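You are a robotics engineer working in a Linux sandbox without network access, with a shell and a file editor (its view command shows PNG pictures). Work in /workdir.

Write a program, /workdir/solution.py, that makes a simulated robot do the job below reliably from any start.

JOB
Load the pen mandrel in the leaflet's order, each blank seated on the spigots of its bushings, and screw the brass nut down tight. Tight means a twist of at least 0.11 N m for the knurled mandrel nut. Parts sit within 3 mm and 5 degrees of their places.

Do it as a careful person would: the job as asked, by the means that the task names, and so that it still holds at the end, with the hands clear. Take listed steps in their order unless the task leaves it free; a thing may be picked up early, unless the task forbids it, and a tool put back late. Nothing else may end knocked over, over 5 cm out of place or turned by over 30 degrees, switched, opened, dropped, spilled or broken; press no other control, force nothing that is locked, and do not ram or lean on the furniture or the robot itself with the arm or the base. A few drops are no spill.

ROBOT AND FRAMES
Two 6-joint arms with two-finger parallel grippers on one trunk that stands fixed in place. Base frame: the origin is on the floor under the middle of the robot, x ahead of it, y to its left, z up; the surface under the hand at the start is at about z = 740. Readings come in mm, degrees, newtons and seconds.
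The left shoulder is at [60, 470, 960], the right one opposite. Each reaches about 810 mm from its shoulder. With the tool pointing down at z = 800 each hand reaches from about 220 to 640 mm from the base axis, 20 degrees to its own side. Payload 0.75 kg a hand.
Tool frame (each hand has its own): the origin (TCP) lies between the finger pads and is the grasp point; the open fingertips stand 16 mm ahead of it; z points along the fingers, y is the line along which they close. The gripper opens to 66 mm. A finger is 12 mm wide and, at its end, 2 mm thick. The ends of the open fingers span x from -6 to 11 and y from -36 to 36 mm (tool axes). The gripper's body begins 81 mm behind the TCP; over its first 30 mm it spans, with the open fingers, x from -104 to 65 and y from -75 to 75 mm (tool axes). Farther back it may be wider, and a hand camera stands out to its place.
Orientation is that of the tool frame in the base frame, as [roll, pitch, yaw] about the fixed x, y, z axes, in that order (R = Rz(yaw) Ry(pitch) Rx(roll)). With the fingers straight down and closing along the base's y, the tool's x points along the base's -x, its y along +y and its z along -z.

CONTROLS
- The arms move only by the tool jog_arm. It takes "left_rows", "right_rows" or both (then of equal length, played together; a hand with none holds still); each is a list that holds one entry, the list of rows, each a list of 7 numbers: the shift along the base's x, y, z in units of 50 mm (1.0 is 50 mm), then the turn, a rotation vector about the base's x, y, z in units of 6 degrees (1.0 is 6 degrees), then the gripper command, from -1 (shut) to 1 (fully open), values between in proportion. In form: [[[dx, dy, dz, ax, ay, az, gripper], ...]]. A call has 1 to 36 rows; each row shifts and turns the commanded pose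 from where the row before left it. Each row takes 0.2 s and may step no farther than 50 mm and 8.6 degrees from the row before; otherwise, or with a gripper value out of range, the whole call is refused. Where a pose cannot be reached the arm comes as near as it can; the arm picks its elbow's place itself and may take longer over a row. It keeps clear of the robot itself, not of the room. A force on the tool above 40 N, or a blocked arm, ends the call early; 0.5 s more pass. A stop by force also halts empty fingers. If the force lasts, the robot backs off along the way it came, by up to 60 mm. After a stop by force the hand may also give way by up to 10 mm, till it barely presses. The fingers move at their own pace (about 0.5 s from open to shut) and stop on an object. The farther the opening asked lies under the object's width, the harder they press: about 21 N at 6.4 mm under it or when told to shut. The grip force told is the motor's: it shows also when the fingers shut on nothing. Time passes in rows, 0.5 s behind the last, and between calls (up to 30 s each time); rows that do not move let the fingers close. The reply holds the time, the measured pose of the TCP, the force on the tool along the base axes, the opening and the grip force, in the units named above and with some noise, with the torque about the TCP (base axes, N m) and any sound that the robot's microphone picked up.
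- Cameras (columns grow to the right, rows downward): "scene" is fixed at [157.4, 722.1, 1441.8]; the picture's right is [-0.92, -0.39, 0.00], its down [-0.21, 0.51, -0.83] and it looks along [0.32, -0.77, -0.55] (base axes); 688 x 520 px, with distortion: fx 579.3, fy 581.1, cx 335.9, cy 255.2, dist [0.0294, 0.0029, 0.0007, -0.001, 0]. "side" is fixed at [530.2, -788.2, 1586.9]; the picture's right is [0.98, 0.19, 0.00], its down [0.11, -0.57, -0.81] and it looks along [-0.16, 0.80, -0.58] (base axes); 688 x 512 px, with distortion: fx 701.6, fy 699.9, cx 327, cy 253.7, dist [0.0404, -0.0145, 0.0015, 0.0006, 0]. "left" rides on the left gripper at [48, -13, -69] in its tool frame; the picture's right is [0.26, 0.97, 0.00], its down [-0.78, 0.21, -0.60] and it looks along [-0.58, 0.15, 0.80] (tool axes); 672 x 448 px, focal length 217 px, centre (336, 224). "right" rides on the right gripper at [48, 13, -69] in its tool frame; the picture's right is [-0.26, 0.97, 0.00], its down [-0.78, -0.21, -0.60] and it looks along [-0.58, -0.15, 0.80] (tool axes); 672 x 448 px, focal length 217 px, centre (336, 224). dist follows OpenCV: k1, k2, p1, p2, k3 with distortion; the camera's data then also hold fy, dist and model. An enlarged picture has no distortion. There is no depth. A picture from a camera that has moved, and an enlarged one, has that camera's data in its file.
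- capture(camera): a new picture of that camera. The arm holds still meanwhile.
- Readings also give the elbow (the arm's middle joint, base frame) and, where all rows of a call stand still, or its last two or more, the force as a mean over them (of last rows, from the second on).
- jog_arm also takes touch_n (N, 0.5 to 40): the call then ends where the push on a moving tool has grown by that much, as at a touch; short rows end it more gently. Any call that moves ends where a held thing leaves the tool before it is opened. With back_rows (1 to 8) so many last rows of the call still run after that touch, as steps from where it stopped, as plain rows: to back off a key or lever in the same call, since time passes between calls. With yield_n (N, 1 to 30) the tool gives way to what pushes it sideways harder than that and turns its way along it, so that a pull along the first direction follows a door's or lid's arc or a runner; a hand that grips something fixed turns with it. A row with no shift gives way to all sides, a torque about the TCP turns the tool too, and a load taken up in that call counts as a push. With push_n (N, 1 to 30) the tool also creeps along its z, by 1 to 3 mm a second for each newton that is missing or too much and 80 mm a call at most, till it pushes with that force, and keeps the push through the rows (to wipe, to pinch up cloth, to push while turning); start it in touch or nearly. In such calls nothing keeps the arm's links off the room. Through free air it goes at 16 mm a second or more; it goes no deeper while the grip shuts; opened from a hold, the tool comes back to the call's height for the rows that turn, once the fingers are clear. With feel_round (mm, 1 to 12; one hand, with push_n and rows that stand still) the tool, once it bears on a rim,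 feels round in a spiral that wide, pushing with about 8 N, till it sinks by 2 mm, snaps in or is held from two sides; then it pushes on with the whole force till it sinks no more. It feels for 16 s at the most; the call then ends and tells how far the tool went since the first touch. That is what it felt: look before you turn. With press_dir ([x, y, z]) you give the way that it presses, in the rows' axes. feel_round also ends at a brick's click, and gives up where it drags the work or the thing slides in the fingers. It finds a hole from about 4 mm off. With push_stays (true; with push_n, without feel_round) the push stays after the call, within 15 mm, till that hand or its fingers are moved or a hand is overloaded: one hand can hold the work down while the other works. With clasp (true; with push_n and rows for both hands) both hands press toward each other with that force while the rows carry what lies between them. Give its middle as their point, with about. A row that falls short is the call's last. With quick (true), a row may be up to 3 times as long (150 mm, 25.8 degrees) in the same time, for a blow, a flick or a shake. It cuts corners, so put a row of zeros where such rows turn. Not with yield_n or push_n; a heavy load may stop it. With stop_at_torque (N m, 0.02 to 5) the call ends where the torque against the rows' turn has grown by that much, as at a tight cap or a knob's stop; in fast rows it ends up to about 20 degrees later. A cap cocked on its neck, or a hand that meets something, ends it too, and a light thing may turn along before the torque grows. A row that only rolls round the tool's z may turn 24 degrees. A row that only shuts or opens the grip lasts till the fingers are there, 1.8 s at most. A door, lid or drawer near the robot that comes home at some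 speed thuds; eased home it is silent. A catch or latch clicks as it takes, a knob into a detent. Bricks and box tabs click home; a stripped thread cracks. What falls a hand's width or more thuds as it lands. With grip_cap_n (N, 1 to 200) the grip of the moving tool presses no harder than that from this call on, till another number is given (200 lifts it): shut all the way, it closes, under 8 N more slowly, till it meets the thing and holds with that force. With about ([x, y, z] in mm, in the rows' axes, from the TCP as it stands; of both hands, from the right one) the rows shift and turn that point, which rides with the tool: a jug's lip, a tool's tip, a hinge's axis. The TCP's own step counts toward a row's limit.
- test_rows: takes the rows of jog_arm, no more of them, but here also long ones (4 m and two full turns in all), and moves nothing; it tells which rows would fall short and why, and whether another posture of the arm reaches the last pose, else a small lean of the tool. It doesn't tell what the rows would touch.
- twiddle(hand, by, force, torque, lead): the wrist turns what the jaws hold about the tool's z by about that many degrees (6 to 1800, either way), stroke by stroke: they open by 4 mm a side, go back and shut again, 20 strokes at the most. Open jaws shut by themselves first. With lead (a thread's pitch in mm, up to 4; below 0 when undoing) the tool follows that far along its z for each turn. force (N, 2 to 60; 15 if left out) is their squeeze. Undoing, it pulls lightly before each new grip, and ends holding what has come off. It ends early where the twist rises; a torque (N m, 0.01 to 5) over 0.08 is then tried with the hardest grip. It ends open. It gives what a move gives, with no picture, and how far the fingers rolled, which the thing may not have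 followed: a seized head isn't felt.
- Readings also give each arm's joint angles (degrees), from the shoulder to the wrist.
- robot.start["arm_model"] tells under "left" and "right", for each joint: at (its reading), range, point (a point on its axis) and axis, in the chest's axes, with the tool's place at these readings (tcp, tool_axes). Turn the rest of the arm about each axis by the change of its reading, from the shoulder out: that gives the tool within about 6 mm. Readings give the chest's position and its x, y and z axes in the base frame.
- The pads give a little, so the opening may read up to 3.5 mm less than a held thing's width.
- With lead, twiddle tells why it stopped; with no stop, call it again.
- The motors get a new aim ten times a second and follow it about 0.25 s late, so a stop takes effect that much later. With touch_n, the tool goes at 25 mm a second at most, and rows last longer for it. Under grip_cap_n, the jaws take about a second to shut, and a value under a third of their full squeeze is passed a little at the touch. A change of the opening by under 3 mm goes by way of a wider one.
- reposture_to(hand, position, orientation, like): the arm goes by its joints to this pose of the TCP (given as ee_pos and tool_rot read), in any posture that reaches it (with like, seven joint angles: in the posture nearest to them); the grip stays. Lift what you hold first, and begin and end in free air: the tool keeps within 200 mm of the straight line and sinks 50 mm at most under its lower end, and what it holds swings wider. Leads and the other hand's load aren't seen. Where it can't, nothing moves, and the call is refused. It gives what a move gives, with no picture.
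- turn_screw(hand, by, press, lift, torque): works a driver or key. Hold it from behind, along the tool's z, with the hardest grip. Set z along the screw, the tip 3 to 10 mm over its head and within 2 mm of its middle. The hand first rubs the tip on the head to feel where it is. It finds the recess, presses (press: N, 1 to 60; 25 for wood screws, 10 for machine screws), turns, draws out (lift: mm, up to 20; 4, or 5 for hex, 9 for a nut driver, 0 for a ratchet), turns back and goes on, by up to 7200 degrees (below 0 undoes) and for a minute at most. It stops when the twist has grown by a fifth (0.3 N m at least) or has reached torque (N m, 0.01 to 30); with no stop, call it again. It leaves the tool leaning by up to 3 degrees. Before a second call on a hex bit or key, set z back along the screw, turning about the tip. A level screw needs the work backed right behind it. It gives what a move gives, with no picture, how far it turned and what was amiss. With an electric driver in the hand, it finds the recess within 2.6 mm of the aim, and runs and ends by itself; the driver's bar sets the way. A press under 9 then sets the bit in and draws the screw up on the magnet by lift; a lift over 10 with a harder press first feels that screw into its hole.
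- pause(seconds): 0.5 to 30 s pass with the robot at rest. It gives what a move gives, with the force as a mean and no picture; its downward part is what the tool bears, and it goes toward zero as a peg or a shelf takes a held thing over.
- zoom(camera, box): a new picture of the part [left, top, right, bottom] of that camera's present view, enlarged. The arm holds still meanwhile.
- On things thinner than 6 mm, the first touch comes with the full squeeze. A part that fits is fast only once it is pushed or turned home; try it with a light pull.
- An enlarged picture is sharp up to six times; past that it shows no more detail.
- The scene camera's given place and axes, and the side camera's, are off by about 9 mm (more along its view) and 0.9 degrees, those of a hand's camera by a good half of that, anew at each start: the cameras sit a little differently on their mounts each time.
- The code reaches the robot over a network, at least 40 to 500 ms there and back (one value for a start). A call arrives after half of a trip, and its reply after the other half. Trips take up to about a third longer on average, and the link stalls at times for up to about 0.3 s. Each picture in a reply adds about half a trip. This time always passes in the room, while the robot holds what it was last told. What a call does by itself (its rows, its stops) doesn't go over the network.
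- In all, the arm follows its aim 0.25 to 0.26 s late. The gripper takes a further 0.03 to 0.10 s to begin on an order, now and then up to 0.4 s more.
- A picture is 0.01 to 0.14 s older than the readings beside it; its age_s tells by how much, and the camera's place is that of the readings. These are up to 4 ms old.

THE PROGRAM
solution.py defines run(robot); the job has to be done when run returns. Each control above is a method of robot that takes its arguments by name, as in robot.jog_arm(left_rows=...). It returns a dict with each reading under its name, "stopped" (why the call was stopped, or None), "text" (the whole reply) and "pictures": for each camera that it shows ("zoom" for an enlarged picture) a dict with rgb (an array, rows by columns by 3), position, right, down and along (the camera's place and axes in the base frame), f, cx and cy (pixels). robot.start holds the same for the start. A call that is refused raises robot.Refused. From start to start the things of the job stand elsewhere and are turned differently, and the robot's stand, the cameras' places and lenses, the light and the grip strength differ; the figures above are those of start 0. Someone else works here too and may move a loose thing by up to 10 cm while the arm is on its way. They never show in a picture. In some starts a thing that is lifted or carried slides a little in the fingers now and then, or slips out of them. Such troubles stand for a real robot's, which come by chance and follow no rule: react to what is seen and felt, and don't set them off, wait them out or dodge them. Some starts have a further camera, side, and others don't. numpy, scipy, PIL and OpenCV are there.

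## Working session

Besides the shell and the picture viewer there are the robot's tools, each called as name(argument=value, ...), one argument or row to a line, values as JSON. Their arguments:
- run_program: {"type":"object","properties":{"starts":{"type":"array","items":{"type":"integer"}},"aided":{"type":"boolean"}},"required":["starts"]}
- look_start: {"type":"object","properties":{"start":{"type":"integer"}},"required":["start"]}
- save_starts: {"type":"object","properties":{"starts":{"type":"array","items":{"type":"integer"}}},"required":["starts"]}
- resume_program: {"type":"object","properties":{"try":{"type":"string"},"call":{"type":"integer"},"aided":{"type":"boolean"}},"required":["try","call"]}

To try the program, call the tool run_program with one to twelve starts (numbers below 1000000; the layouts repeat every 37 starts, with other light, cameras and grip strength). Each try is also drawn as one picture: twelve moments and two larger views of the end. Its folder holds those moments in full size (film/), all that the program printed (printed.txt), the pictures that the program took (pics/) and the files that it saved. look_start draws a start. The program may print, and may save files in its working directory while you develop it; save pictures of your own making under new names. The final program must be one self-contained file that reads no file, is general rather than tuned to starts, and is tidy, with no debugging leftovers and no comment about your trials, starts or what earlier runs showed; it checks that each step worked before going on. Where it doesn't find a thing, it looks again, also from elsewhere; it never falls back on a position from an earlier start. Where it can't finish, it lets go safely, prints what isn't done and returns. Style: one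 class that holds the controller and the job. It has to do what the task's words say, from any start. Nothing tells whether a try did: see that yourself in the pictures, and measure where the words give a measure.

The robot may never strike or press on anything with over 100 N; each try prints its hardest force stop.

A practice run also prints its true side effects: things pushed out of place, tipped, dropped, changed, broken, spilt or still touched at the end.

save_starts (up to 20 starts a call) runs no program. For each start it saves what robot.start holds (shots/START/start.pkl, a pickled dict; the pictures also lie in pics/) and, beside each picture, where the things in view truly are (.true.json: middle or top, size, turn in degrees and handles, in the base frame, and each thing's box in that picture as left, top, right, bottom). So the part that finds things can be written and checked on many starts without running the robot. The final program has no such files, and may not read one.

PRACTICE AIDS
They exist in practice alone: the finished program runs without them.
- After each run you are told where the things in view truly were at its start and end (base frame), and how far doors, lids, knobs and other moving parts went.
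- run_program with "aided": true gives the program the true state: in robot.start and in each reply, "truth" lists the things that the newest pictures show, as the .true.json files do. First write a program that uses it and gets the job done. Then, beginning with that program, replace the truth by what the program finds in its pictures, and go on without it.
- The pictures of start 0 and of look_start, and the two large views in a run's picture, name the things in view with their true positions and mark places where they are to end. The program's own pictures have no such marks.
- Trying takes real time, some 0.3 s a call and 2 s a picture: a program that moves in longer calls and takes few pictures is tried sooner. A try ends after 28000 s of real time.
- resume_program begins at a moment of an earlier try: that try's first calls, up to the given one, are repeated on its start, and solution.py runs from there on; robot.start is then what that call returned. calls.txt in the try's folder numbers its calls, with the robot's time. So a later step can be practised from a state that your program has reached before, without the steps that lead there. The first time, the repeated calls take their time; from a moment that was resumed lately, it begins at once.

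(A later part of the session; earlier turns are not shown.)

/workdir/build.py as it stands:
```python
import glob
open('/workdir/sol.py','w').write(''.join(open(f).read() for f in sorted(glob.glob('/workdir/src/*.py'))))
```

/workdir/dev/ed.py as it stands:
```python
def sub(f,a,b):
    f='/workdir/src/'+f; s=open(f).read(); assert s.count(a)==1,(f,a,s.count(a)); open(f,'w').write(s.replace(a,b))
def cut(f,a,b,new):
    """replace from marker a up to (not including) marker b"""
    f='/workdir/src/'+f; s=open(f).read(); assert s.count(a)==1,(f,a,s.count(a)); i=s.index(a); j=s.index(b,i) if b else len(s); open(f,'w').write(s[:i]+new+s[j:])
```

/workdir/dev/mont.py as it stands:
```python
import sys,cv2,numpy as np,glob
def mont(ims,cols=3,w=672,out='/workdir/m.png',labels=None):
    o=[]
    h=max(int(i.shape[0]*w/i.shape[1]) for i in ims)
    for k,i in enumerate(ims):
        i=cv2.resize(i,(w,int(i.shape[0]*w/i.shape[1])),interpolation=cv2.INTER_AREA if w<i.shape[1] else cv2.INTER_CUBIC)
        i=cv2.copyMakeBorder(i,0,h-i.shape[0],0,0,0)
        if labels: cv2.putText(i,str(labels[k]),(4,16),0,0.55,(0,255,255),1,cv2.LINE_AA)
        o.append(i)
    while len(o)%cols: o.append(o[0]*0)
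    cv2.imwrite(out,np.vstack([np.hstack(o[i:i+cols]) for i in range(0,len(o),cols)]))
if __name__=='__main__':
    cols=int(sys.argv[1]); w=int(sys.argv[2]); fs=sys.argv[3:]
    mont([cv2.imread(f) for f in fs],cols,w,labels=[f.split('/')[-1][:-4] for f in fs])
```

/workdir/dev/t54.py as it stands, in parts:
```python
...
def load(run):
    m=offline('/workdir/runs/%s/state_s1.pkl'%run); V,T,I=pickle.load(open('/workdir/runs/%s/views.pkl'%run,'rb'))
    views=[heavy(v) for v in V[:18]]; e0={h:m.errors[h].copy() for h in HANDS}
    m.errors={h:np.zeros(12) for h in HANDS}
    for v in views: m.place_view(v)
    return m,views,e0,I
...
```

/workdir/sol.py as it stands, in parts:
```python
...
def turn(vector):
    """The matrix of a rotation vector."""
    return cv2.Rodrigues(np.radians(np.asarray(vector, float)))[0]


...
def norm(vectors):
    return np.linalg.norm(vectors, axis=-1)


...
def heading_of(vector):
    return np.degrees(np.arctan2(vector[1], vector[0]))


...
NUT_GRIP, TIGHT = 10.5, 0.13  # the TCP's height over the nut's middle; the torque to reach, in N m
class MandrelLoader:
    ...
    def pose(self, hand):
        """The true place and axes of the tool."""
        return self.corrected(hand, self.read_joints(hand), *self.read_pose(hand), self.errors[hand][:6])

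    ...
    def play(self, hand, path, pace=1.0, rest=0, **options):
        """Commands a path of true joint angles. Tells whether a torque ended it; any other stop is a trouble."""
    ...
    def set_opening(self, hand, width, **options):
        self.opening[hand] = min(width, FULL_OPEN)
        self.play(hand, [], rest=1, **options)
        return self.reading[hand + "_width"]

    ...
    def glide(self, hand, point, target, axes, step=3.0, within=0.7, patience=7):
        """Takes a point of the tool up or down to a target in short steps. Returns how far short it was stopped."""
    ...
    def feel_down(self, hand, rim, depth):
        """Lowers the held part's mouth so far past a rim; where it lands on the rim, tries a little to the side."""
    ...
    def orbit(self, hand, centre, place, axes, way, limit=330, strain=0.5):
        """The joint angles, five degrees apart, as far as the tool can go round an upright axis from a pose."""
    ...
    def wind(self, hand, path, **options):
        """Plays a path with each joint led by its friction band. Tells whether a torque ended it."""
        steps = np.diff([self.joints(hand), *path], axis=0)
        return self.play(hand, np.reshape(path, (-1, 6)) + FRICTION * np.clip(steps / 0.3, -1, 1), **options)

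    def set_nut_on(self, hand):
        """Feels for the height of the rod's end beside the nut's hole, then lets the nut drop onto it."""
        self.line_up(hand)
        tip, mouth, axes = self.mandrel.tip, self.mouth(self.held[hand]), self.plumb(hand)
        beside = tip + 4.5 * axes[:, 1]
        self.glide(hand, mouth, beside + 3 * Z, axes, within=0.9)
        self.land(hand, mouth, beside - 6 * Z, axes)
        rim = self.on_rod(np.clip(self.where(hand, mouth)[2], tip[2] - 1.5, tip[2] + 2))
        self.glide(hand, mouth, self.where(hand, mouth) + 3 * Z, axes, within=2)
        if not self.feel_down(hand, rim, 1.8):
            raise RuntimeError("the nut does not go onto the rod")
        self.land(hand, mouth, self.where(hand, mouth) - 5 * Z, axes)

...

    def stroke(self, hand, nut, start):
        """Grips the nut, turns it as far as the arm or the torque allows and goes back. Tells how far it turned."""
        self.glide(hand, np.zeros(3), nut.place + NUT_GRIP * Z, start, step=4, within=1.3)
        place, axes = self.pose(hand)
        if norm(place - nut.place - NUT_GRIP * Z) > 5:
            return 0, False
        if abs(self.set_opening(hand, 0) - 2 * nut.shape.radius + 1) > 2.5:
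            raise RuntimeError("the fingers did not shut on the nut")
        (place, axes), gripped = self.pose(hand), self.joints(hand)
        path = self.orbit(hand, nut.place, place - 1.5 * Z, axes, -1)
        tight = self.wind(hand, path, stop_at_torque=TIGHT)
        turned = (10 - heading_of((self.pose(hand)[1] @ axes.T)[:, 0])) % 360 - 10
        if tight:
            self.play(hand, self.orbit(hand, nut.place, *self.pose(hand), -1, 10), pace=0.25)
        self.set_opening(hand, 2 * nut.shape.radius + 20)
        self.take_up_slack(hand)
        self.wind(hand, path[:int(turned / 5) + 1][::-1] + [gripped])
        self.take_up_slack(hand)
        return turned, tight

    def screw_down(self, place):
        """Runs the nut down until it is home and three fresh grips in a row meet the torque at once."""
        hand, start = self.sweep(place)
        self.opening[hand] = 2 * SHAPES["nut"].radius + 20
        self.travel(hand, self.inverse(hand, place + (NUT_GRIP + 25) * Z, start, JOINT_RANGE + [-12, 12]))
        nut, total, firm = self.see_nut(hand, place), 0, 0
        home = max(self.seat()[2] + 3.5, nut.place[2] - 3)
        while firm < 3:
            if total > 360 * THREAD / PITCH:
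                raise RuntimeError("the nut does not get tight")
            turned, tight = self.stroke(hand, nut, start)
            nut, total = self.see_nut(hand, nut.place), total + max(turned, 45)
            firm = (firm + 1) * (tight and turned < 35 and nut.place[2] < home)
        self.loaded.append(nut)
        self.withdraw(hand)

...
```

```bash
cd /workdir && cat dev/lab.py dev/vf.py dev/L.sh dev/sm.sh dev/ed.py; ls runs | tail -14
```

```text
import sys,os,pickle,time,traceback; sys.path[:0]=['/workdir','/workdir/dev']
from sol import *
import sol
np.set_printoptions(precision=1,suppress=True,linewidth=200)
isp=lambda t:any(w in t['name'] for w in('spacer','bushing','blank','washer','mandrel nut'))
STATE=('n','errors','aim','trim','sagging','surveys','setbacks','opening','held','loose','loaded','boards','mandrel','clutter','relief','mounts','off_table')
def light(v):
    return Record(**{k:x for k,x in v.__dict__.items() if k not in('layers','edges','soft_edges','rgb','light')},png=cv2.imencode('.png',v.rgb)[1])
def heavy(v):
    if not hasattr(v,'rgb'): v.rgb=cv2.imdecode(v.png,1)
    return v
class Lab(MandrelLoader):
    """logs everything to log.txt, keeps views"""
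    def __init__(s,robot,state=None):
        s.views=[]; s.n=0; s.f=open('log.txt','w'); s.trace=[]; s.ident=[]; s.fits=[]
        if 'right' not in robot.start.get('pictures',{}) or 'left' not in robot.start['pictures']:
            st=dict(robot.pause(seconds=.5)); st['pictures']={h:robot.capture(camera=h)['pictures'][h] for h in HANDS}; robot.start=st
        super().__init__(robot); s.truth=robot.start.get('truth'); s.views=[]
        if state:
            d=pickle.load(open(state,'rb')); s.n=d.pop('n')+3; s.__dict__.update(d)
            for p in s.loose: p.shape=SHAPES[p.kind]; s.upright(p)
            for p,(k,sh) in zip(s.loaded,ORDER): p.shape=sh
    def log(s,*a): print('[%d %.0f]'%(s.n,s.reading['t']),*['%.2f'%x if isinstance(x,float) else x for x in a],file=s.f,flush=True)
    def checkpoint(s,tag):
        s.log('checkpoint',tag)
        pickle.dump({k:getattr(s,k) for k in STATE},open('state_%s.pkl'%tag,'wb'))
    def call(s,name,**kw):
        r=super().call(name,**kw); s.n+=1
        if r.get('truth'): s.truth=r['truth']
        if 'left_ee_pos' in r: s.trace.append(dict(n=s.n,t=r['t'],name=name,**{h:(s.aim[h].copy(),s.joints(h),s.where(h),r[h+'_ft_force'],r[h+'_torque'],r[h+'_width']) for h in HANDS}))
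        x=[l for l in r['text'].split('\n') if l and not l.startswith(('left_','right_','chest','t:','taken')) and 'joints allow' not in l and 'stops so far' not in l and 'times; it has' not in l]
        if x: s.log('SAYS',name,str(x)[:300])
        return r
    def view_of(s,h,p):
        v=super().view_of(h,p); v.call=s.n; v.light=light(v); s.views.append(v.light); return v
    def calibrate(s,views):
        r=super().calibrate(views); s.log('calib',float(r))
        for v in views: s.place_view(v.light)
        return r
    def save(s):
        pickle.dump((s.views,s.trace,s.ident),open('views.pkl','wb')); pickle.dump(s.fits,open('fits.pkl','wb')); s.log('cpu',time.process_time())
    def identify(s,blob,views):
        r=super().identify(blob,views); s.ident.append((blob,[v.light for v in views])); r.sort(key=lambda p:-p.merit)
        s.log('blob',blob.colour,float(blob.strength),blob.place,*['%s %.2f g%.0f z%.1f'%(p.kind[:3],p.score,p.gap,p.axes[2,2]) for p in r[:4]]); return r
    def find(s,shape,place,postures,views,reach,**o):
        r=super().find(shape,place,postures,views,reach,**o)
        if 'prior' in o:
            h=views[0].hand; p,R=s.pose(h)
            s.log('  fit#%d'%len(s.fits),sys._getframe(1).f_code.co_name,len(views),'sc',float(r.score),'sz%.1f'%(100*r.size),'d',r.place-place,'tilt%.1f'%min(angle(r.axes[:,2],Z),angle(r.axes[:,2],-Z)),'tool',(r.place-p)@R)
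            s.fits.append((Record(**r.__dict__),[v.light for v in views],place,postures,reach,o))
        return r
    def glide(s,h,point,target,axes,*a,**o):
        n=s.n; r=super().glide(h,point,target,axes,*a,**o); s.log('  glide',s.n-n,'err',s.where(h,point)-target,'tilt%.1f'%norm(turn_of(axes@s.pose(h)[1].T))); return r
    def feel_down(s,h,rim,depth):
        n=s.n; r=super().feel_down(h,rim,depth); m=s.mouth(s.held[h]); zs=np.array([t['pos'][2] for t in s.trace if t['n']>n and 'pos' in t])-rim[2]
        st=zs[1:][np.abs(np.diff(zs))<.3] if len(zs)>1 else []
        s.log('  feel',r,s.n-n,'err',s.where(h,m)-rim,'stall',len(st),float(np.median(st)) if len(st) else '','F',s.reading[h+'_ft_force'],'rimz',float(rim[2])); return r
    def nudge(s,h,point,target,axes,*a,**k):
        p0=s.where(h,point); super().nudge(h,point,target,axes,*a,**k); c=s.creep[h]
        s.trace[-1].update(err=s.where(h,point)-target,asked=target-p0,hand=h,way=c.way.copy(),pos=s.where(h,point),tilt=turn_of(axes@s.pose(h)[1].T))
    def stroke(s,h,nut,start):
        r=super().stroke(h,nut,start); s.log('  stroke',h,float(r[0]),r[1],'nut',nut.place,'back',s.pose(h)[0]-nut.place); return r
def offline(state):
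    m=MandrelLoader.__new__(MandrelLoader); m.setbacks=[]; m.__dict__.update(pickle.load(open(state,'rb')))
    for p in m.loose: p.shape=SHAPES[p.kind]
    return m
def overlay(m,shape,place,axes,view,half=None,col=(0,255,0)):
    img=heavy(view).rgb[...,::-1].astype(np.float32); img=np.clip(255*(img/np.percentile(img,99))**.7,0,255).astype(np.uint8).copy()
    for p in m.outline(shape,place,axes,view)[1] if shape else (): cv2.circle(img,tuple(int(x) for x in np.round(p*16)),10,col,-1,cv2.LINE_AA,4)
    if half:
        x,y=m.project(view,place).astype(int); img=cv2.copyMakeBorder(img,half*2,half*2,half*2,half*2,0)[y+half:y+3*half,x+half:x+3*half]
    return img
def _wrap(name,after=None):
    inner=getattr(Lab,name)
    def f(s,*a,**k):
        try: r=inner(s,*a,**k)
        except Exception as e:
            if not getattr(e,'seen',0):
                e.seen=1; s.log('TROUBLE in',name,type(e).__name__[:7],e); s.checkpoint('t%d'%s.n)
                if not isinstance(e,RuntimeError): s.log('TRACE',traceback.format_exc())
            raise
        if after: after(s,r,*a)
        return r
    setattr(Lab,name,f)
_wrap('advance',lambda s,r:s.checkpoint('p%d'%len(s.loaded)))
_wrap('recover',lambda s,r:s.log('RECOVERED',len(s.loaded)))
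_wrap('choose',lambda s,o:s.log('PLAN',o.part.kind,o.hand,getattr(o,'way',o.shift),float(o.cost),'DRAG' if o.shift is not None else 'RELAY' if o.spot else '','up%.1f'%o.part.axes[2,2]))
_wrap('survey',lambda s,r:(s.log('STOCK',' '.join('%s%s'%(p.kind[:2],np.round(p.place).astype(int)) for p in s.loose)),s.log('rod',s.mandrel.tip,float(min(norm((s.mandrel.tip-s.shoulder(h))[:2]) for h in HANDS))),s.checkpoint('s%d'%len(s.surveys))))
_wrap('sweep',lambda s,r,*a:s.log('SWEEP',r[0],float(angle(r[1][:,2],-Z))))
_wrap('start_nut',lambda s,r,*a:s.checkpoint('nut'))
def main(robot,state=None,recover=False,attempts=5):
    m=Lab(robot,state); sol.MOST_TROUBLES=attempts
    sol.print=lambda *a:m.log('PRINT',*a)
    try:
        if recover: m.recover()
        m.work()
    finally: m.save()
from lab import *
from mont import mont
m=MandrelLoader.__new__(MandrelLoader); ims=[];lab=[]
for a in sys.argv[1:]:
    if 'start' in a: run=a; F=pickle.load(open('/workdir/runs/%s/fits.pkl'%run,'rb')); continue
    r,views=F[int(a)][:2]; v=views[-1]; ims.append(overlay(m,r.shape,r.place,r.axes,v)); lab.append('%s #%s %.2f'%(run[9:],a,r.score))
mont(ims,3,448,labels=lab)
L () 
{ 
    sed -e 's/  */ /g' -e 's/\[ /[/g' runs/$1/log.txt | awk -v a=$2 -v b=$3 '{n=substr($1,2)+0; if(n>=a&&n<=b) print}' | grep -v -E "blob|checkpoint|PRINT" | cut -c1-140
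}
#!/bin/bash
# sm.sh NNN : summary of all starts of a run
for d in /workdir/runs/$1_start*; do echo "== $(basename $d) $(grep -m1 ' rod ' $d/log.txt | sed 's/.*rod//;s/  */ /g') plans $(grep -c PLAN $d/log.txt) relays $(grep -c RELAY $d/log.txt) strokes $(grep -c stroke $d/log.txt) $(grep SWEEP $d/log.txt | sed 's/.*SWEEP//' | tr '\n' ' ') $(tail -1 $d/log.txt)"; grep -E "TROUBLE|PRINT [^T]|PRINT The|SAYS|RECOVERED" $d/log.txt | grep -v "torque grew" | cut -c1-150 | head -${2:-12}; done
def sub(f,a,b):
    f='/workdir/src/'+f; s=open(f).read(); assert s.count(a)==1,(f,a,s.count(a)); open(f,'w').write(s.replace(a,b))
def cut(f,a,b,new):
    """replace from marker a up to (not including) marker b"""
    f='/workdir/src/'+f; s=open(f).read(); assert s.count(a)==1,(f,a,s.count(a)); i=s.index(a); j=s.index(b,i) if b else len(s); open(f,'w').write(s[:i]+new+s[j:])
040_start68
040_start84
041_start108
041_start156
041_start25
041_start27
041_start32
041_start35
041_start38
041_start58
041_start73
041_start76
041_start83
041_start84
```

```bash
cd /workdir && . dev/L.sh; L 041_start156 60 135 | head -30; echo; L 041_start58 90 135 | head -30; echo; L 041_start35 770 800 | head -20
```

```text
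[78 161] STOCK en[237 -6 748] mi[258 -64 749] sp[348 -59 746] ye[276 -117 760] nu[302 -6 747] en[356 -202 767] pu[504 -123 765] wa[266 -235 
[78 161] rod [393.7 -30.9 941.7] 551.49
[78 161] PLAN spacer left [0. 32. 0.] 13.81 DRAG up1.0
[80 195] fit#0 refit 1 sc 0.75 sz-0.0 d [-0.1 -0.2 -0.4] tilt0.7 tool [32.1 29. 59.8]
[86 202] glide 5 err [0. -0.5 1. ] tilt2.7
[87 202] fit#1 refit 2 sc 0.76 sz0.1 d [-0.1 -0.1 -0.1] tilt0.6 tool [19.9 14.5 39. ]
[95 210] glide 7 err [-0.4 -0.3 1.2] tilt3.0
[102 216] glide 7 err [0.2 -1.3 6.6] tilt1.5
[120 234] fit#2 refit 1 sc 0.16 sz-1.1 d [3.6 -3.3 -13.9] tilt7.1 tool [8.9 22.2 56.8]
[120 234] fit#3 refit 1 sc 0.21 sz-0.2 d [2.4 1.6 -5.6] tilt6.7 tool [10.5 18.1 48.2]
[120 234] TROUBLE in advance Runtime the spacer is no longer where it was seen
[126 244] fit#4 seen_on_rod 1 sc 0.13 sz-0.0 d [5.6 0.5 -11.2] tilt6.7 tool [39.7 4.4 52.5]

[92 202] glide 11 err [0.5 0.3 0.6] tilt1.8
[93 202] fit#1 refit 2 sc 0.82 sz-0.6 d [-0.3 0.7 0.8] tilt0.5 tool [35.5 -0.2 49.3]
[100 209] glide 6 err [0.4 0.8 0.2] tilt1.0
[108 216] glide 8 err [0.4 -1.2 5.2] tilt1.2
[126 231] fit#2 refit 1 sc 0.07 sz-0.0 d [0.7 4.7 -3.3] tilt2.8 tool [41. 7. 59.1]
[126 231] fit#3 refit 1 sc 0.07 sz-0.0 d [0.7 4.7 -3.3] tilt2.8 tool [41. 7. 59.1]
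[126 231] TROUBLE in advance Runtime the yellow blank is no longer where it was seen
[132 240] fit#4 seen_on_rod 1 sc 0.23 sz1.0 d [-5. 2.5 -4.4] tilt1.2 tool [40. -4.6 49.6]

[776 1107] glide 7 err [0.1 -0.8 1.7] tilt1.8
[777 1107] fit#63 refit 2 sc 0.69 sz-0.2 d [0.2 0.3 0.4] tilt0.6 tool [13.7 -0.9 28.5]
[785 1116] glide 8 err [-0.6 0.1 0.5] tilt1.0
[792 1123] glide 6 err [-1. 1. -1.8] tilt0.7
[795 1129] fit#64 look_in_hand 1 sc 0.24 sz0.1 d [-2.3 3.3 -5.4] tilt4.6 tool [9.9 -0.7 15.1]
[795 1129] TROUBLE in start_nut Runtime the nut cannot be made out in the fingers
```

```bash
cd /workdir/dev && python3 vf.py 041_start156 1 3 041_start58 1 3 041_start35 63 64 && echo ok
```

```text
ok
```

View /workdir/m.png

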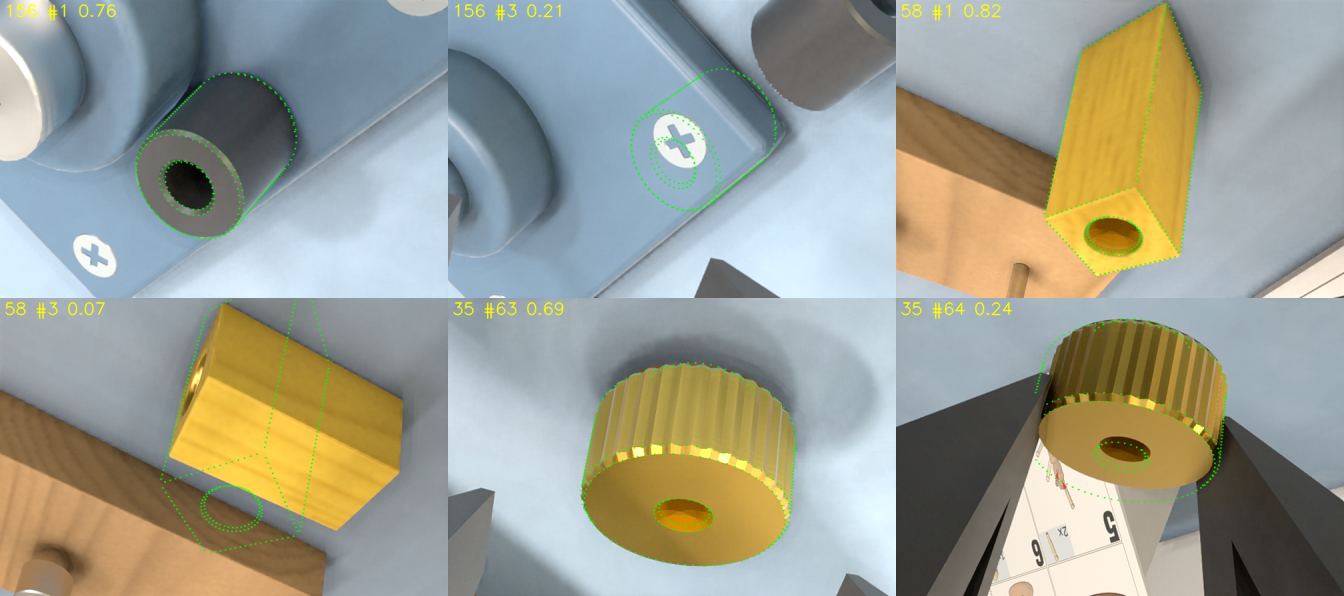

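```bash
cd /workdir && . dev/L.sh; L 041_start156 880 1100 | grep -v fit# | head -50; echo; L 041_start25 900 1100 | grep -v fit# | head -50
```

```text
[880 1209] glide 2 err [1.1 0.2 -3.2] tilt2.5
[887 1216] glide 5 err [-0.8 -0.5 -1.2] tilt1.7
[893 1221] glide 6 err [-0.2 0.3 5. ] tilt0.7
[895 1222] glide 2 err [-0.8 -0.6 -1.6] tilt1.0
[902 1228] glide 7 err [-0.8 -0.9 -1.9] tilt0.9
[903 1229] glide 1 err [0.3 -0.4 1.7] tilt0.9
[903 1229] feel True 8 err [0.3 -0.4 -2.1] stall 5 0.60 F [8.3, 10.9, 3.6] rimz 939.25
[907 1233] glide 4 err [0.2 0.2 4.9] tilt1.1
[911 1240] glide 3 err [-0.3 -0.4 -6.7] tilt2.6
[913 1242] SWEEP right 8.00
[921 1257] glide 6 err [0.1 -0.5 -1.4] tilt2.4
[925 1278] stroke right 168.51 False nut [394.9 -30.6 945.1] back [-1.8 1.9 10.7]
[928 1281] glide 2 err [0.4 0.4 -9.1] tilt3.9
[928 1281] stroke right 0.00 False nut [394.9 -30.9 944.4] back [0.4 0.4 1.4]
[932 1284] glide 3 err [-0.2 -0.9 -1. ] tilt2.0
[936 1302] stroke right 163.33 False nut [394.9 -30.8 944.7] back [-1. 1.2 10.1]
[946 1312] glide 9 err [-0.3 1.1 -1. ] tilt1.4
[950 1332] stroke right 153.43 False nut [394.8 -31.1 944.4] back [-3.6 1.8 11.3]
[955 1336] glide 4 err [-0.5 -0.4 -0.6] tilt2.7
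[959 1357] stroke right 168.36 False nut [394.8 -30.9 943.6] back [-1.5 1.5 6.6]
[964 1362] glide 4 err [0.2 0. 1.2] tilt6.1
[970 1387] stroke right 182.29 False nut [394.9 -30.8 943.2] back [1.1 0.7 9.9]
[971 1387] glide 0 err [0.8 0.7 -0.4] tilt8.6
[977 1415] stroke right 191.01 False nut [395.2 -30.8 943. ] back [3. 0.6 6. ]
[979 1416] SAYS jog_arm ['right hand out of reach, approached as far as the arm can: row 2 (row 2: the arm is stretched; short by 6.0 mm and
[979 1416] TROUBLE in advance Runtime the right arm stopped: out of reach
[984 1426] SWEEP right 8.00
[993 1438] glide 7 err [0.1 -1.2 -2.6] tilt2.0
[997 1460] stroke right 164.80 False nut [394.9 -30.7 941.8] back [-9.5 -4.4 -2.1]
[1002 1464] glide 4 err [-0.9 0.6 -0.2] tilt1.8
[1006 1482] stroke right 145.20 False nut [395. -30.8 941.9] back [-7.5 -3.2 7.6]
[1009 1484] glide 2 err [-0.5 -0.1 -1.2] tilt3.6
[1013 1500] stroke right 134.92 False nut [395.3 -30.1 941.4] back [-8.1 -4.1 2.3]
[1017 1503] glide 3 err [0.2 0.6 0.8] tilt3.5
[1021 1520] stroke right 134.91 False nut [394.8 -30.8 940.8] back [-9. -3.7 3.8]
[1025 1523] glide 3 err [-0.8 0.8 0.2] tilt2.8
[1029 1542] stroke right 145.53 False nut [394.8 -31.3 940.7] back [-7.8 -4.4 2.3]
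[1033 1545] glide 3 err [-0.9 -0.2 -0.6] tilt3.0
[1037 1562] stroke right 139.96 False nut [394.8 -31.1 940.3] back [-6.7 -6.2 3.4]
[1042 1566] glide 4 err [0.8 -0.2 0.2] tilt2.5
[1046 1584] stroke right 145.04 False nut [394.7 -31. 940. ] back [-5.9 -5.3 3.6]
[1049 1586] glide 2 err [-0.2 -0.5 -0.9] tilt3.7
[1051 1595] SAYS jog_arm ['stopped in row 19 (right hand): the torque grew by the amount asked; the commanded pose is now the measured one']
[1054 1603] stroke right 86.09 True nut [394.9 -31.1 939.2] back [-1.7 0.1 13. ]
[1059 1607] glide 4 err [-0.8 -0.3 0.7] tilt2.7
[1061 1610] SAYS jog_arm ['stopped in row 3 (right hand): the torque grew by the amount asked; the commanded pose is now the measured one']
[1064 1614] stroke right 3.44 True nut [395. -31. 939.] back [-0.4 2.1 10.3]
[1069 1618] glide 4 err [0.8 0.6 1. ] tilt2.8
[1071 1621] SAYS jog_arm ['stopped in row 3 (right hand): the torque grew by the amount asked; the commanded pose is now the measured one']
[1074 1625] stroke right 5.97 True nut [395. -31. 939.2] back [-2.3 0.2 10. ]

[903 928] glide 7 err [1.2 -0.3 4.8] tilt0.8
[907 932] glide 4 err [-0.1 0.8 0.9] tilt0.7
[913 936] glide 6 err [0.6 0.5 2.5] tilt1.0
[917 939] glide 4 err [0.8 0.6 1.8] tilt1.4
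[917 939] feel True 10 err [0.8 0.6 -2. ] stall 4 4.68 F [-3.9, 3.7, 0.2] rimz 942.02
[921 942] glide 4 err [0.1 -0.1 5. ] tilt1.5
[925 951] glide 3 err [-0.2 0.1 -6.8] tilt0.5
[927 953] SWEEP left 0.00
[938 969] glide 8 err [-1.1 -0. -1.5] tilt1.2
[944 1002] stroke left 284.62 False nut [443.2 120.9 947.2] back [0.9 -1.5 4.3]
[947 1004] glide 2 err [-0.3 0.8 -1.3] tilt1.1
[953 1038] stroke left 284.65 False nut [443.4 120.8 946.6] back [1.3 -0.6 8.7]
[955 1039] glide 1 err [-0.5 0.8 -0.8] tilt1.3
[961 1067] stroke left 284.33 False nut [443.5 120.9 945.8] back [0.2 -1. 9. ]
[962 1067] glide 0 err [0.4 -0.9 -0.8] tilt1.3
[968 1101] stroke left 284.62 False nut [443.3 120.8 945.1] back [1. -2.5 12.9]
[978 1108] glide 9 err [0.6 -0.2 2.6] tilt0.8
[984 1138] stroke left 284.86 False nut [443.4 120.9 944.4] back [0.7 -2.4 17.2]
[987 1140] glide 2 err [-0.5 -0.4 0.7] tilt0.7
[993 1168] stroke left 284.76 False nut [443.3 120.9 943.4] back [0.1 -0.7 15.9]
[998 1171] glide 4 err [0.2 0.8 -1.7] tilt0.6
[1004 1202] stroke left 284.53 False nut [443.2 121.1 942.6] back [0.7 1.2 12.9]
[1006 1203] glide 1 err [0.3 -0.7 0.1] tilt0.5
[1008 1211] SAYS jog_arm ['stopped in row 21 (left hand): the torque grew by the amount asked; the commanded pose is now the measured one']
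[1011 1219] stroke left 101.07 True nut [443.3 120.8 941.8] back [1.4 1.5 13.8]
[1014 1221] glide 2 err [0.1 1.1 -8. ] tilt3.3
[1014 1221] stroke left 0.00 False nut [443.2 121.2 941.9] back [0.1 1.1 2.5]
[1017 1223] glide 2 err [0.6 0.1 -0.5] tilt3.3
[1019 1234] SAYS jog_arm ['stopped in row 24 (left hand): the held thing left the tool; the commanded pose is now the measured one']
[1019 1234] TROUBLE in advance Runtime the left arm stopped: stopped in row 24 (left hand): the held thing left the tool; the commanded pose
[1025 1240] SWEEP left 0.00
[1031 1250] glide 4 err [-1. 0.5 -2. ] tilt3.2
[1033 1254] SAYS jog_arm ['stopped in row 5 (left hand): the torque grew by the amount asked; the commanded pose is now the measured one']
[1036 1259] stroke left 19.35 True nut [443.2 120.8 941.5] back [1.9 1.4 7.9]
[1042 1263] glide 5 err [-0.2 -0.9 0.3] tilt1.5
[1044 1267] SAYS jog_arm ['stopped in row 6 (left hand): the torque grew by the amount asked; the commanded pose is now the measured one']
[1047 1272] stroke left 26.10 True nut [443.4 121. 941.9] back [1.9 0.4 13.8]
[1050 1274] glide 2 err [-0.5 0.5 -0.2] tilt1.8
[1052 1276] SAYS jog_arm ['stopped in row 3 (left hand): the torque grew by the amount asked; the commanded pose is now the measured one']
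[1055 1280] stroke left 2.51 True nut [443.2 120.9 941.7] back [2.6 1.1 12.8]
[1057 1282] RECOVERED 9
[1063 1292] cpu 111.87
```

```bash
cd /workdir/dev && cat tr.py; python3 - <<'E' | cut -c1-190
from lab import *
for run,h,a,b in (('041_start25','left',1004,1021),('041_start156','right',921,934),('041_start156','right',970,981)):
    v,T,_=pickle.load(open('/workdir/runs/%s/views.pkl'%run,'rb'))
    for t in T:
        if a<=t['n']<=b:
            aim,q,w,F,M,wd=t[h]; print(t['n'],t['name'][:4],'aim-q',aim-q,'q',q,'pad',w,'F',F,'w',wd)
    print()
E
```

```text
from lab import *
V,T,_=pickle.load(open('/workdir/runs/%s/views.pkl'%sys.argv[1],'rb')); a,b=int(sys.argv[2]),int(sys.argv[3]); last=None
I=lambda x:' '.join('%d'%v for v in np.round(x))
for t in T:
    if 'hand' in t and a<=t['n']<=b:
        aim,q,p,F,M,w=t[t['hand']]
        print(t['n'],'ask',I(t['asked']*10),'| e',I(t['err']*10),'|',''.join('-0+'[int(x)+1] for x in t['way']),'lag',I((aim-q)*100),'| dq',I((q-last)*100) if last is not None else I(q),*(['| F',I(F),'z%.1f'%t['pos'][2]] if len(sys.argv)>4 else [])); last=q
1004 jog_ aim-q [ 0.1  0.2 -0.   0.1 -0.4 -0.2] q [ -42.4   34.4   59.2    0.6   86.4 -135.6] pad [444.1 120.4 945.5] F [-6.1, 6.5, -3.2] w 43.7
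1006 jog_ aim-q [ 0.1  0.2  0.3 -0.2  0.2  0.4] q [ -42.4   34.4   59.7    0.2   85.5 -135.6] pad [443.8 118.1 942.4] F [3.7, -4.9, 1.6] w 43.7
1007 jog_ aim-q [-0.1  0.2  0.3 -0.2  0.2  0.4] q [ -42.3   34.4   59.8    0.2   85.3 -135.6] pad [445.1 118.8 942.1] F [0.4, 0.6, 0.6] w 22.9
1008 jog_ aim-q [ -0.3   0.2  -0.    0.7   0.2 183.9] q [-42.1  34.3  60.1  -0.1  85.3 -34.3] pad [442.4 122.6 941.9] F [5.0, -3.8, 3.1] w 22.7
1009 jog_ aim-q [-0.1  0.1 -0.2  0.3 -0.   1.1] q [-42.   34.3  60.1  -0.5  85.5 -25.4] pad [441.8 122.9 941.7] F [2.7, -3.7, 2.8] w 22.7
1010 jog_ aim-q [-0.1  0.2 -0.3  0.3  0.3  0.5] q [-42.   34.2  60.2  -0.5  85.2 -24.8] pad [442.2 122.5 941.8] F [3.1, -3.1, 1.5] w 43.5
1011 jog_ aim-q [ 0.5 -0.9  1.7 -1.5 -2.4  0.3] q [ -42.8   35.3   57.7    1.7   87.9 -136.3] pad [444.9 120.7 945.5] F [-7.4, 7.5, -1.2] w 43.5
1013 jog_ aim-q [ 0.3 -0.4  0.9 -0.5 -0.5  0.9] q [ -42.9   35.4   57.6    1.4   87.9 -136.5] pad [443.4 118.8 944.2] F [-3.5, 3.5, -0.3] w 43.5
1014 jog_ aim-q [ 0.2 -0.6  0.6 -0.  -0.5  0.7] q [ -42.9   36.8   57.2    1.8   88.7 -136.4] pad [443.2 120.8 934.3] F [-5.0, 5.9, -1.5] w 43.5
1016 jog_ aim-q [ 0.4  0.1  0.3 -0.6 -0.1  0.9] q [ -43.1   36.8   55.7    1.9   89.3 -136.5] pad [444.6 117.  942. ] F [-7.9, 7.6, -2.2] w 43.5
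1017 jog_ aim-q [ 0.1  0.  -0.   0.1  0.1  0.8] q [ -43.1   36.9   55.5    2.2   89.9 -136.4] pad [444.3 119.4 941.8] F [-6.9, 7.0, -2.5] w 43.5
1018 jog_ aim-q [ 0.1 -0.1  0.3 -0.  -0.1  0.8] q [ -43.1   37.    55.3    2.5   90.2 -136.4] pad [445.  119.8 941.9] F [-6.5, 7.4, -0.3] w 23.1
1019 jog_ aim-q [  0.8   7.3 -12.3  -0.7   8.7 166.3] q [-42.4  30.   67.4  -1.   81.8 -20.5] pad [426.6 130.  941.2] F [-2.7, 2.4, 0.3] w 0.1
1020 jog_ aim-q [-0.   0.  -0.   0.1  0.   0.1] q [-42.3  30.   67.5  -1.1  81.8 -20.6] pad [426.6 129.9 941.2] F [-3.1, 3.2, -0.6] w 30.1
1021 jog_ aim-q [-0.  -0.   0.1  0.1 -0.   0.1] q [-42.3  30.1  67.4  -1.1  81.8 -20.6] pad [426.7 129.8 941.3] F [-3.0, 3.0, -0.9] w 30.1

921 jog_ aim-q [ 0.  -0.8  0.6 -0.1 -0.4 -0.5] q [ 49.9  44.3  42.1   7.7  93.6 -72.9] pad [395.2 -31.9 944. ] F [8.5, 12.4, 1.3] w 43.4
922 jog_ aim-q [ 0.1 -0.1 -0.6 -0.2  0.6 -0.1] q [ 49.9  43.7  43.2   7.7  92.8 -73.3] pad [394.8 -32.3 943.8] F [-4.0, -3.2, -3.9] w 22.8
923 jog_ aim-q [-0.7  3.6 -5.9  1.5  4.4  0.6] q [ 56.2  41.4  47.7  -9.3  88.8 101.3] pad [392.7 -29.6 943.3] F [-7.6, -9.9, 0.6] w 22.7
924 jog_ aim-q [-0.7  3.4 -5.3  1.9  4.1  0.6] q [ 56.3  41.5  47.1  -9.7  89.2 101.3] pad [394.3 -29.7 945.6] F [-2.1, -2.9, -0.7] w 43.6
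925 jog_ aim-q [ 0.3 -2.   4.5 -1.7 -3.7 -0.8] q [ 49.6  46.3  38.2   9.5  96.8 -72.9] pad [392.9 -29.5 945.6] F [-9.5, -9.5, -2.5] w 43.6
927 jog_ aim-q [ 0.2 -1.8  1.1 -0.3 -0.3 -0.2] q [ 49.6  46.5  39.5   8.8  95.4 -73.6] pad [395.2 -30.5 936.5] F [8.3, 10.0, 1.2] w 43.6
928 jog_ aim-q [ 0.2 -1.6  1.  -0.3 -0.5 -0.3] q [ 49.5  45.9  40.8   8.7  94.6 -73.8] pad [395.  -31.3 935.6] F [8.7, 11.2, 1.1] w 43.6
930 jog_ aim-q [ 0.2 -1.4  0.9 -0.3 -0.4 -0.1] q [ 49.5  45.   42.    8.8  93.5 -73.8] pad [394.8 -30.9 938.1] F [9.9, 12.8, 1.5] w 43.6
931 jog_ aim-q [ 0.2 -0.5 -0.2 -0.3  0.2  0. ] q [ 49.5  43.8  43.9   8.8  92.2 -73.9] pad [394.2 -32.2 940.2] F [8.4, 12.3, 0.9] w 43.6
932 jog_ aim-q [ 0.3 -0.4  0.1 -0.2 -0.1  0.4] q [ 49.4  42.8  44.9   8.9  91.4 -73.9] pad [394.7 -32.3 944.1] F [8.8, 11.6, 2.3] w 43.6
933 jog_ aim-q [ 0.3 -0.5  0.2 -0.3  0.   0.5] q [ 49.4  42.8  45.    9.   91.2 -74. ] pad [395.1 -32.2 944.1] F [7.3, 9.2, -0.4] w 23.0
934 jog_ aim-q [-0.6  3.6 -5.8  1.3  4.6  0.8] q [ 56.6  41.   48.4 -10.4  88.2  96.6] pad [392.9 -29.9 943.7] F [-8.1, -10.6, -0.1] w 23.0

970 jog_ aim-q [ 0.7 -3.   5.7 -1.9 -4.4 -1.9] q [ 48.   51.1  30.2  13.4 103.  -73.3] pad [394.9 -30.9 942.9] F [-9.1, -10.1, -1.3] w 43.6
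972 jog_ aim-q [ 0.4 -0.7  0.5 -0.4 -0.3  0.1] q [ 48.   51.2  30.3  13.4 103.  -73.7] pad [394.2 -30.7 941.8] F [2.6, 3.6, 4.6] w 23.5
973 jog_ aim-q [ -1.    7.8 -14.3   1.7  13.1  15.4] q [ 58.6  37.6  56.4 -15.5  80.6 112.6] pad [392.3 -28.3 938.5] F [-0.5, 0.4, -0.7] w 22.9
974 jog_ aim-q [-1.1  3.3 -6.1  1.7  5.4  2.1] q [ 58.7  42.1  48.2 -15.6  88.4 125.9] pad [393.2 -27.7 938.4] F [-3.4, -3.6, 0.4] w 23.1
975 jog_ aim-q [-0.7  3.3 -6.3  2.   4.9  1.7] q [ 58.3  42.1  48.5 -15.8  88.9 126.3] pad [395.7 -32.5 937.7] F [1.2, 1.8, 1.5] w 44.0
976 jog_ aim-q [  1.    6.1 -12.   -2.7   9.  -19. ] q [ 47.2  45.7  41.7  15.8  94.2 -55.1] pad [392.  -30.1 937.9] F [-8.4, -8.9, -1.4] w 44.0
977 jog_ aim-q [ 0.9 -7.4 14.4 -2.3 -8.7 -3.2] q [ 47.3  59.3  15.4  15.4 111.9 -70.9] pad [396.6 -31.1 939. ] F [-3.3, -4.3, 0.7] w 44.0
979 jog_ aim-q [ 1.5 -1.4  0.1 -3.5 -0.1 -0.6] q [ 48.3  60.5  12.9  13.  112.9 -72.8] pad [397.4 -30.  937.6] F [1.8, 1.4, -1.1] w 44.0
980 jog_ aim-q [0. 0. 0. 0. 0. 0.] q [ 48.3  60.5  12.9  13.  112.9 -72.8] pad [397.4 -30.  937.6] F [1.4, 0.6, -0.4] w 44.0
981 jog_ aim-q [0. 0. 0. 0. 0. 0.] q [ 48.3  60.5  12.9  13.  112.9 -72.8] pad [397.3 -29.9 937.6] F [1.1, 1.5, -0.6] w 44.0
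```

```bash
cd /workdir/dev && python3 - <<'E'
from ed import *
sub('85_nut.py','self.feel_down(hand, rim, 1.8)','self.feel_down(hand, rim, 1.0)')
cut('85_nut.py','    def stroke(self, hand, nut, start):','    def screw_down(self, place):','''    def stroke(self, hand, nut, start):
        """Grips the nut, turns it as far as the arm or the torque allows and goes back. Tells how far it turned."""
        grip = nut.place + NUT_GRIP * Z
        self.glide(hand, np.zeros(3), grip, start, step=4, within=1.3)
        if norm(self.pose(hand)[0] - grip) > 5:
            return 0, False
        if abs(self.set_opening(hand, 0) - 2 * nut.shape.radius + 1) > 2.5:
            raise RuntimeError("the fingers did not shut on the nut")
        place, axes = self.pose(hand)
        tight = self.wind(hand, self.orbit(hand, nut.place, place - 1.5 * Z, axes, -1), stop_at_torque=TIGHT)
        turned = (10 - heading_of((self.pose(hand)[1] @ axes.T)[:, 0])) % 360 - 10
        if tight:
            self.play(hand, self.orbit(hand, nut.place, *self.pose(hand), -1, 10), pace=0.25)
        self.set_opening(hand, 2 * nut.shape.radius + 20)
        back = self.orbit(hand, nut.place, grip + 2 * Z, turn(Z * 5) @ start, -1, max(turned, 0) + 5)
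        self.wind(hand, back[::-1])
        return turned, tight

''')
E
cd .. && python3 build.py && awk 'length>120{print FILENAME": "FNR": "length}' src/*.py; python3 -m pyflakes sol.py 2>&1 | head -3; python3 - <<'E'
import ast,re
s=open('/workdir/sol.py').read(); t=ast.parse(s)
names=[n.name for n in ast.walk(t) if isinstance(n,ast.FunctionDef)]+[x.id for n in t.body if isinstance(n,ast.Assign) for tg in n.targets for x in ast.walk(tg) if isinstance(x,ast.Name)]
print([n for n in names if len(re.findall(r'\b'+n+r'\b',s))<2])
print('no doc:',[n.name for n in ast.walk(t) if isinstance(n,ast.FunctionDef) and not ast.get_docstring(n)])
for f in ast.walk(t):
    if isinstance(f,ast.FunctionDef):
        st={x.id for x in ast.walk(f) if isinstance(x,ast.Name) and isinstance(x.ctx,ast.Store)}|{a.arg for a in f.args.args}; ld={x.id for x in ast.walk(f) if isinstance(x,ast.Name) and isinstance(x.ctx,ast.Load)}
        u=st-ld-{'_'}
        if u: print(f.name,u)
E
```

```text
src/60_room.py: 61: 121
src/60_room.py: 74: 122
src/60_room.py: 85: 122
src/70_stock.py: 27: 121
src/70_stock.py: 42: 121
src/70_stock.py: 56: 121
src/70_stock.py: 57: 135
src/70_stock.py: 133: 121
src/75_plan.py: 244: 122
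src/80_handle.py: 93: 122
src/80_handle.py: 121: 121
python3.13: No module named pyflakes
['run', '__init__']
no doc: ['norm', 'unit', 'angle', 'heading_of', 'cost_of', 'run', '__init__', 'shoulder', 'read_joints', 'read_pose', 'call', 'set_opening', 'place_view', 'camera_pose', 'capture', 'project', 'rays', 'inside', 'framed', 'sample', 'skin', 'post', 'follow', 'park', 'chart', 'on_rod', 'grip_height', 'fingertips', 'top', 'look_at', 'grip', 'gripping', 'check_grip', 'let_go', 'see_nut', 'work', 'misses']
votes {'self'}
```

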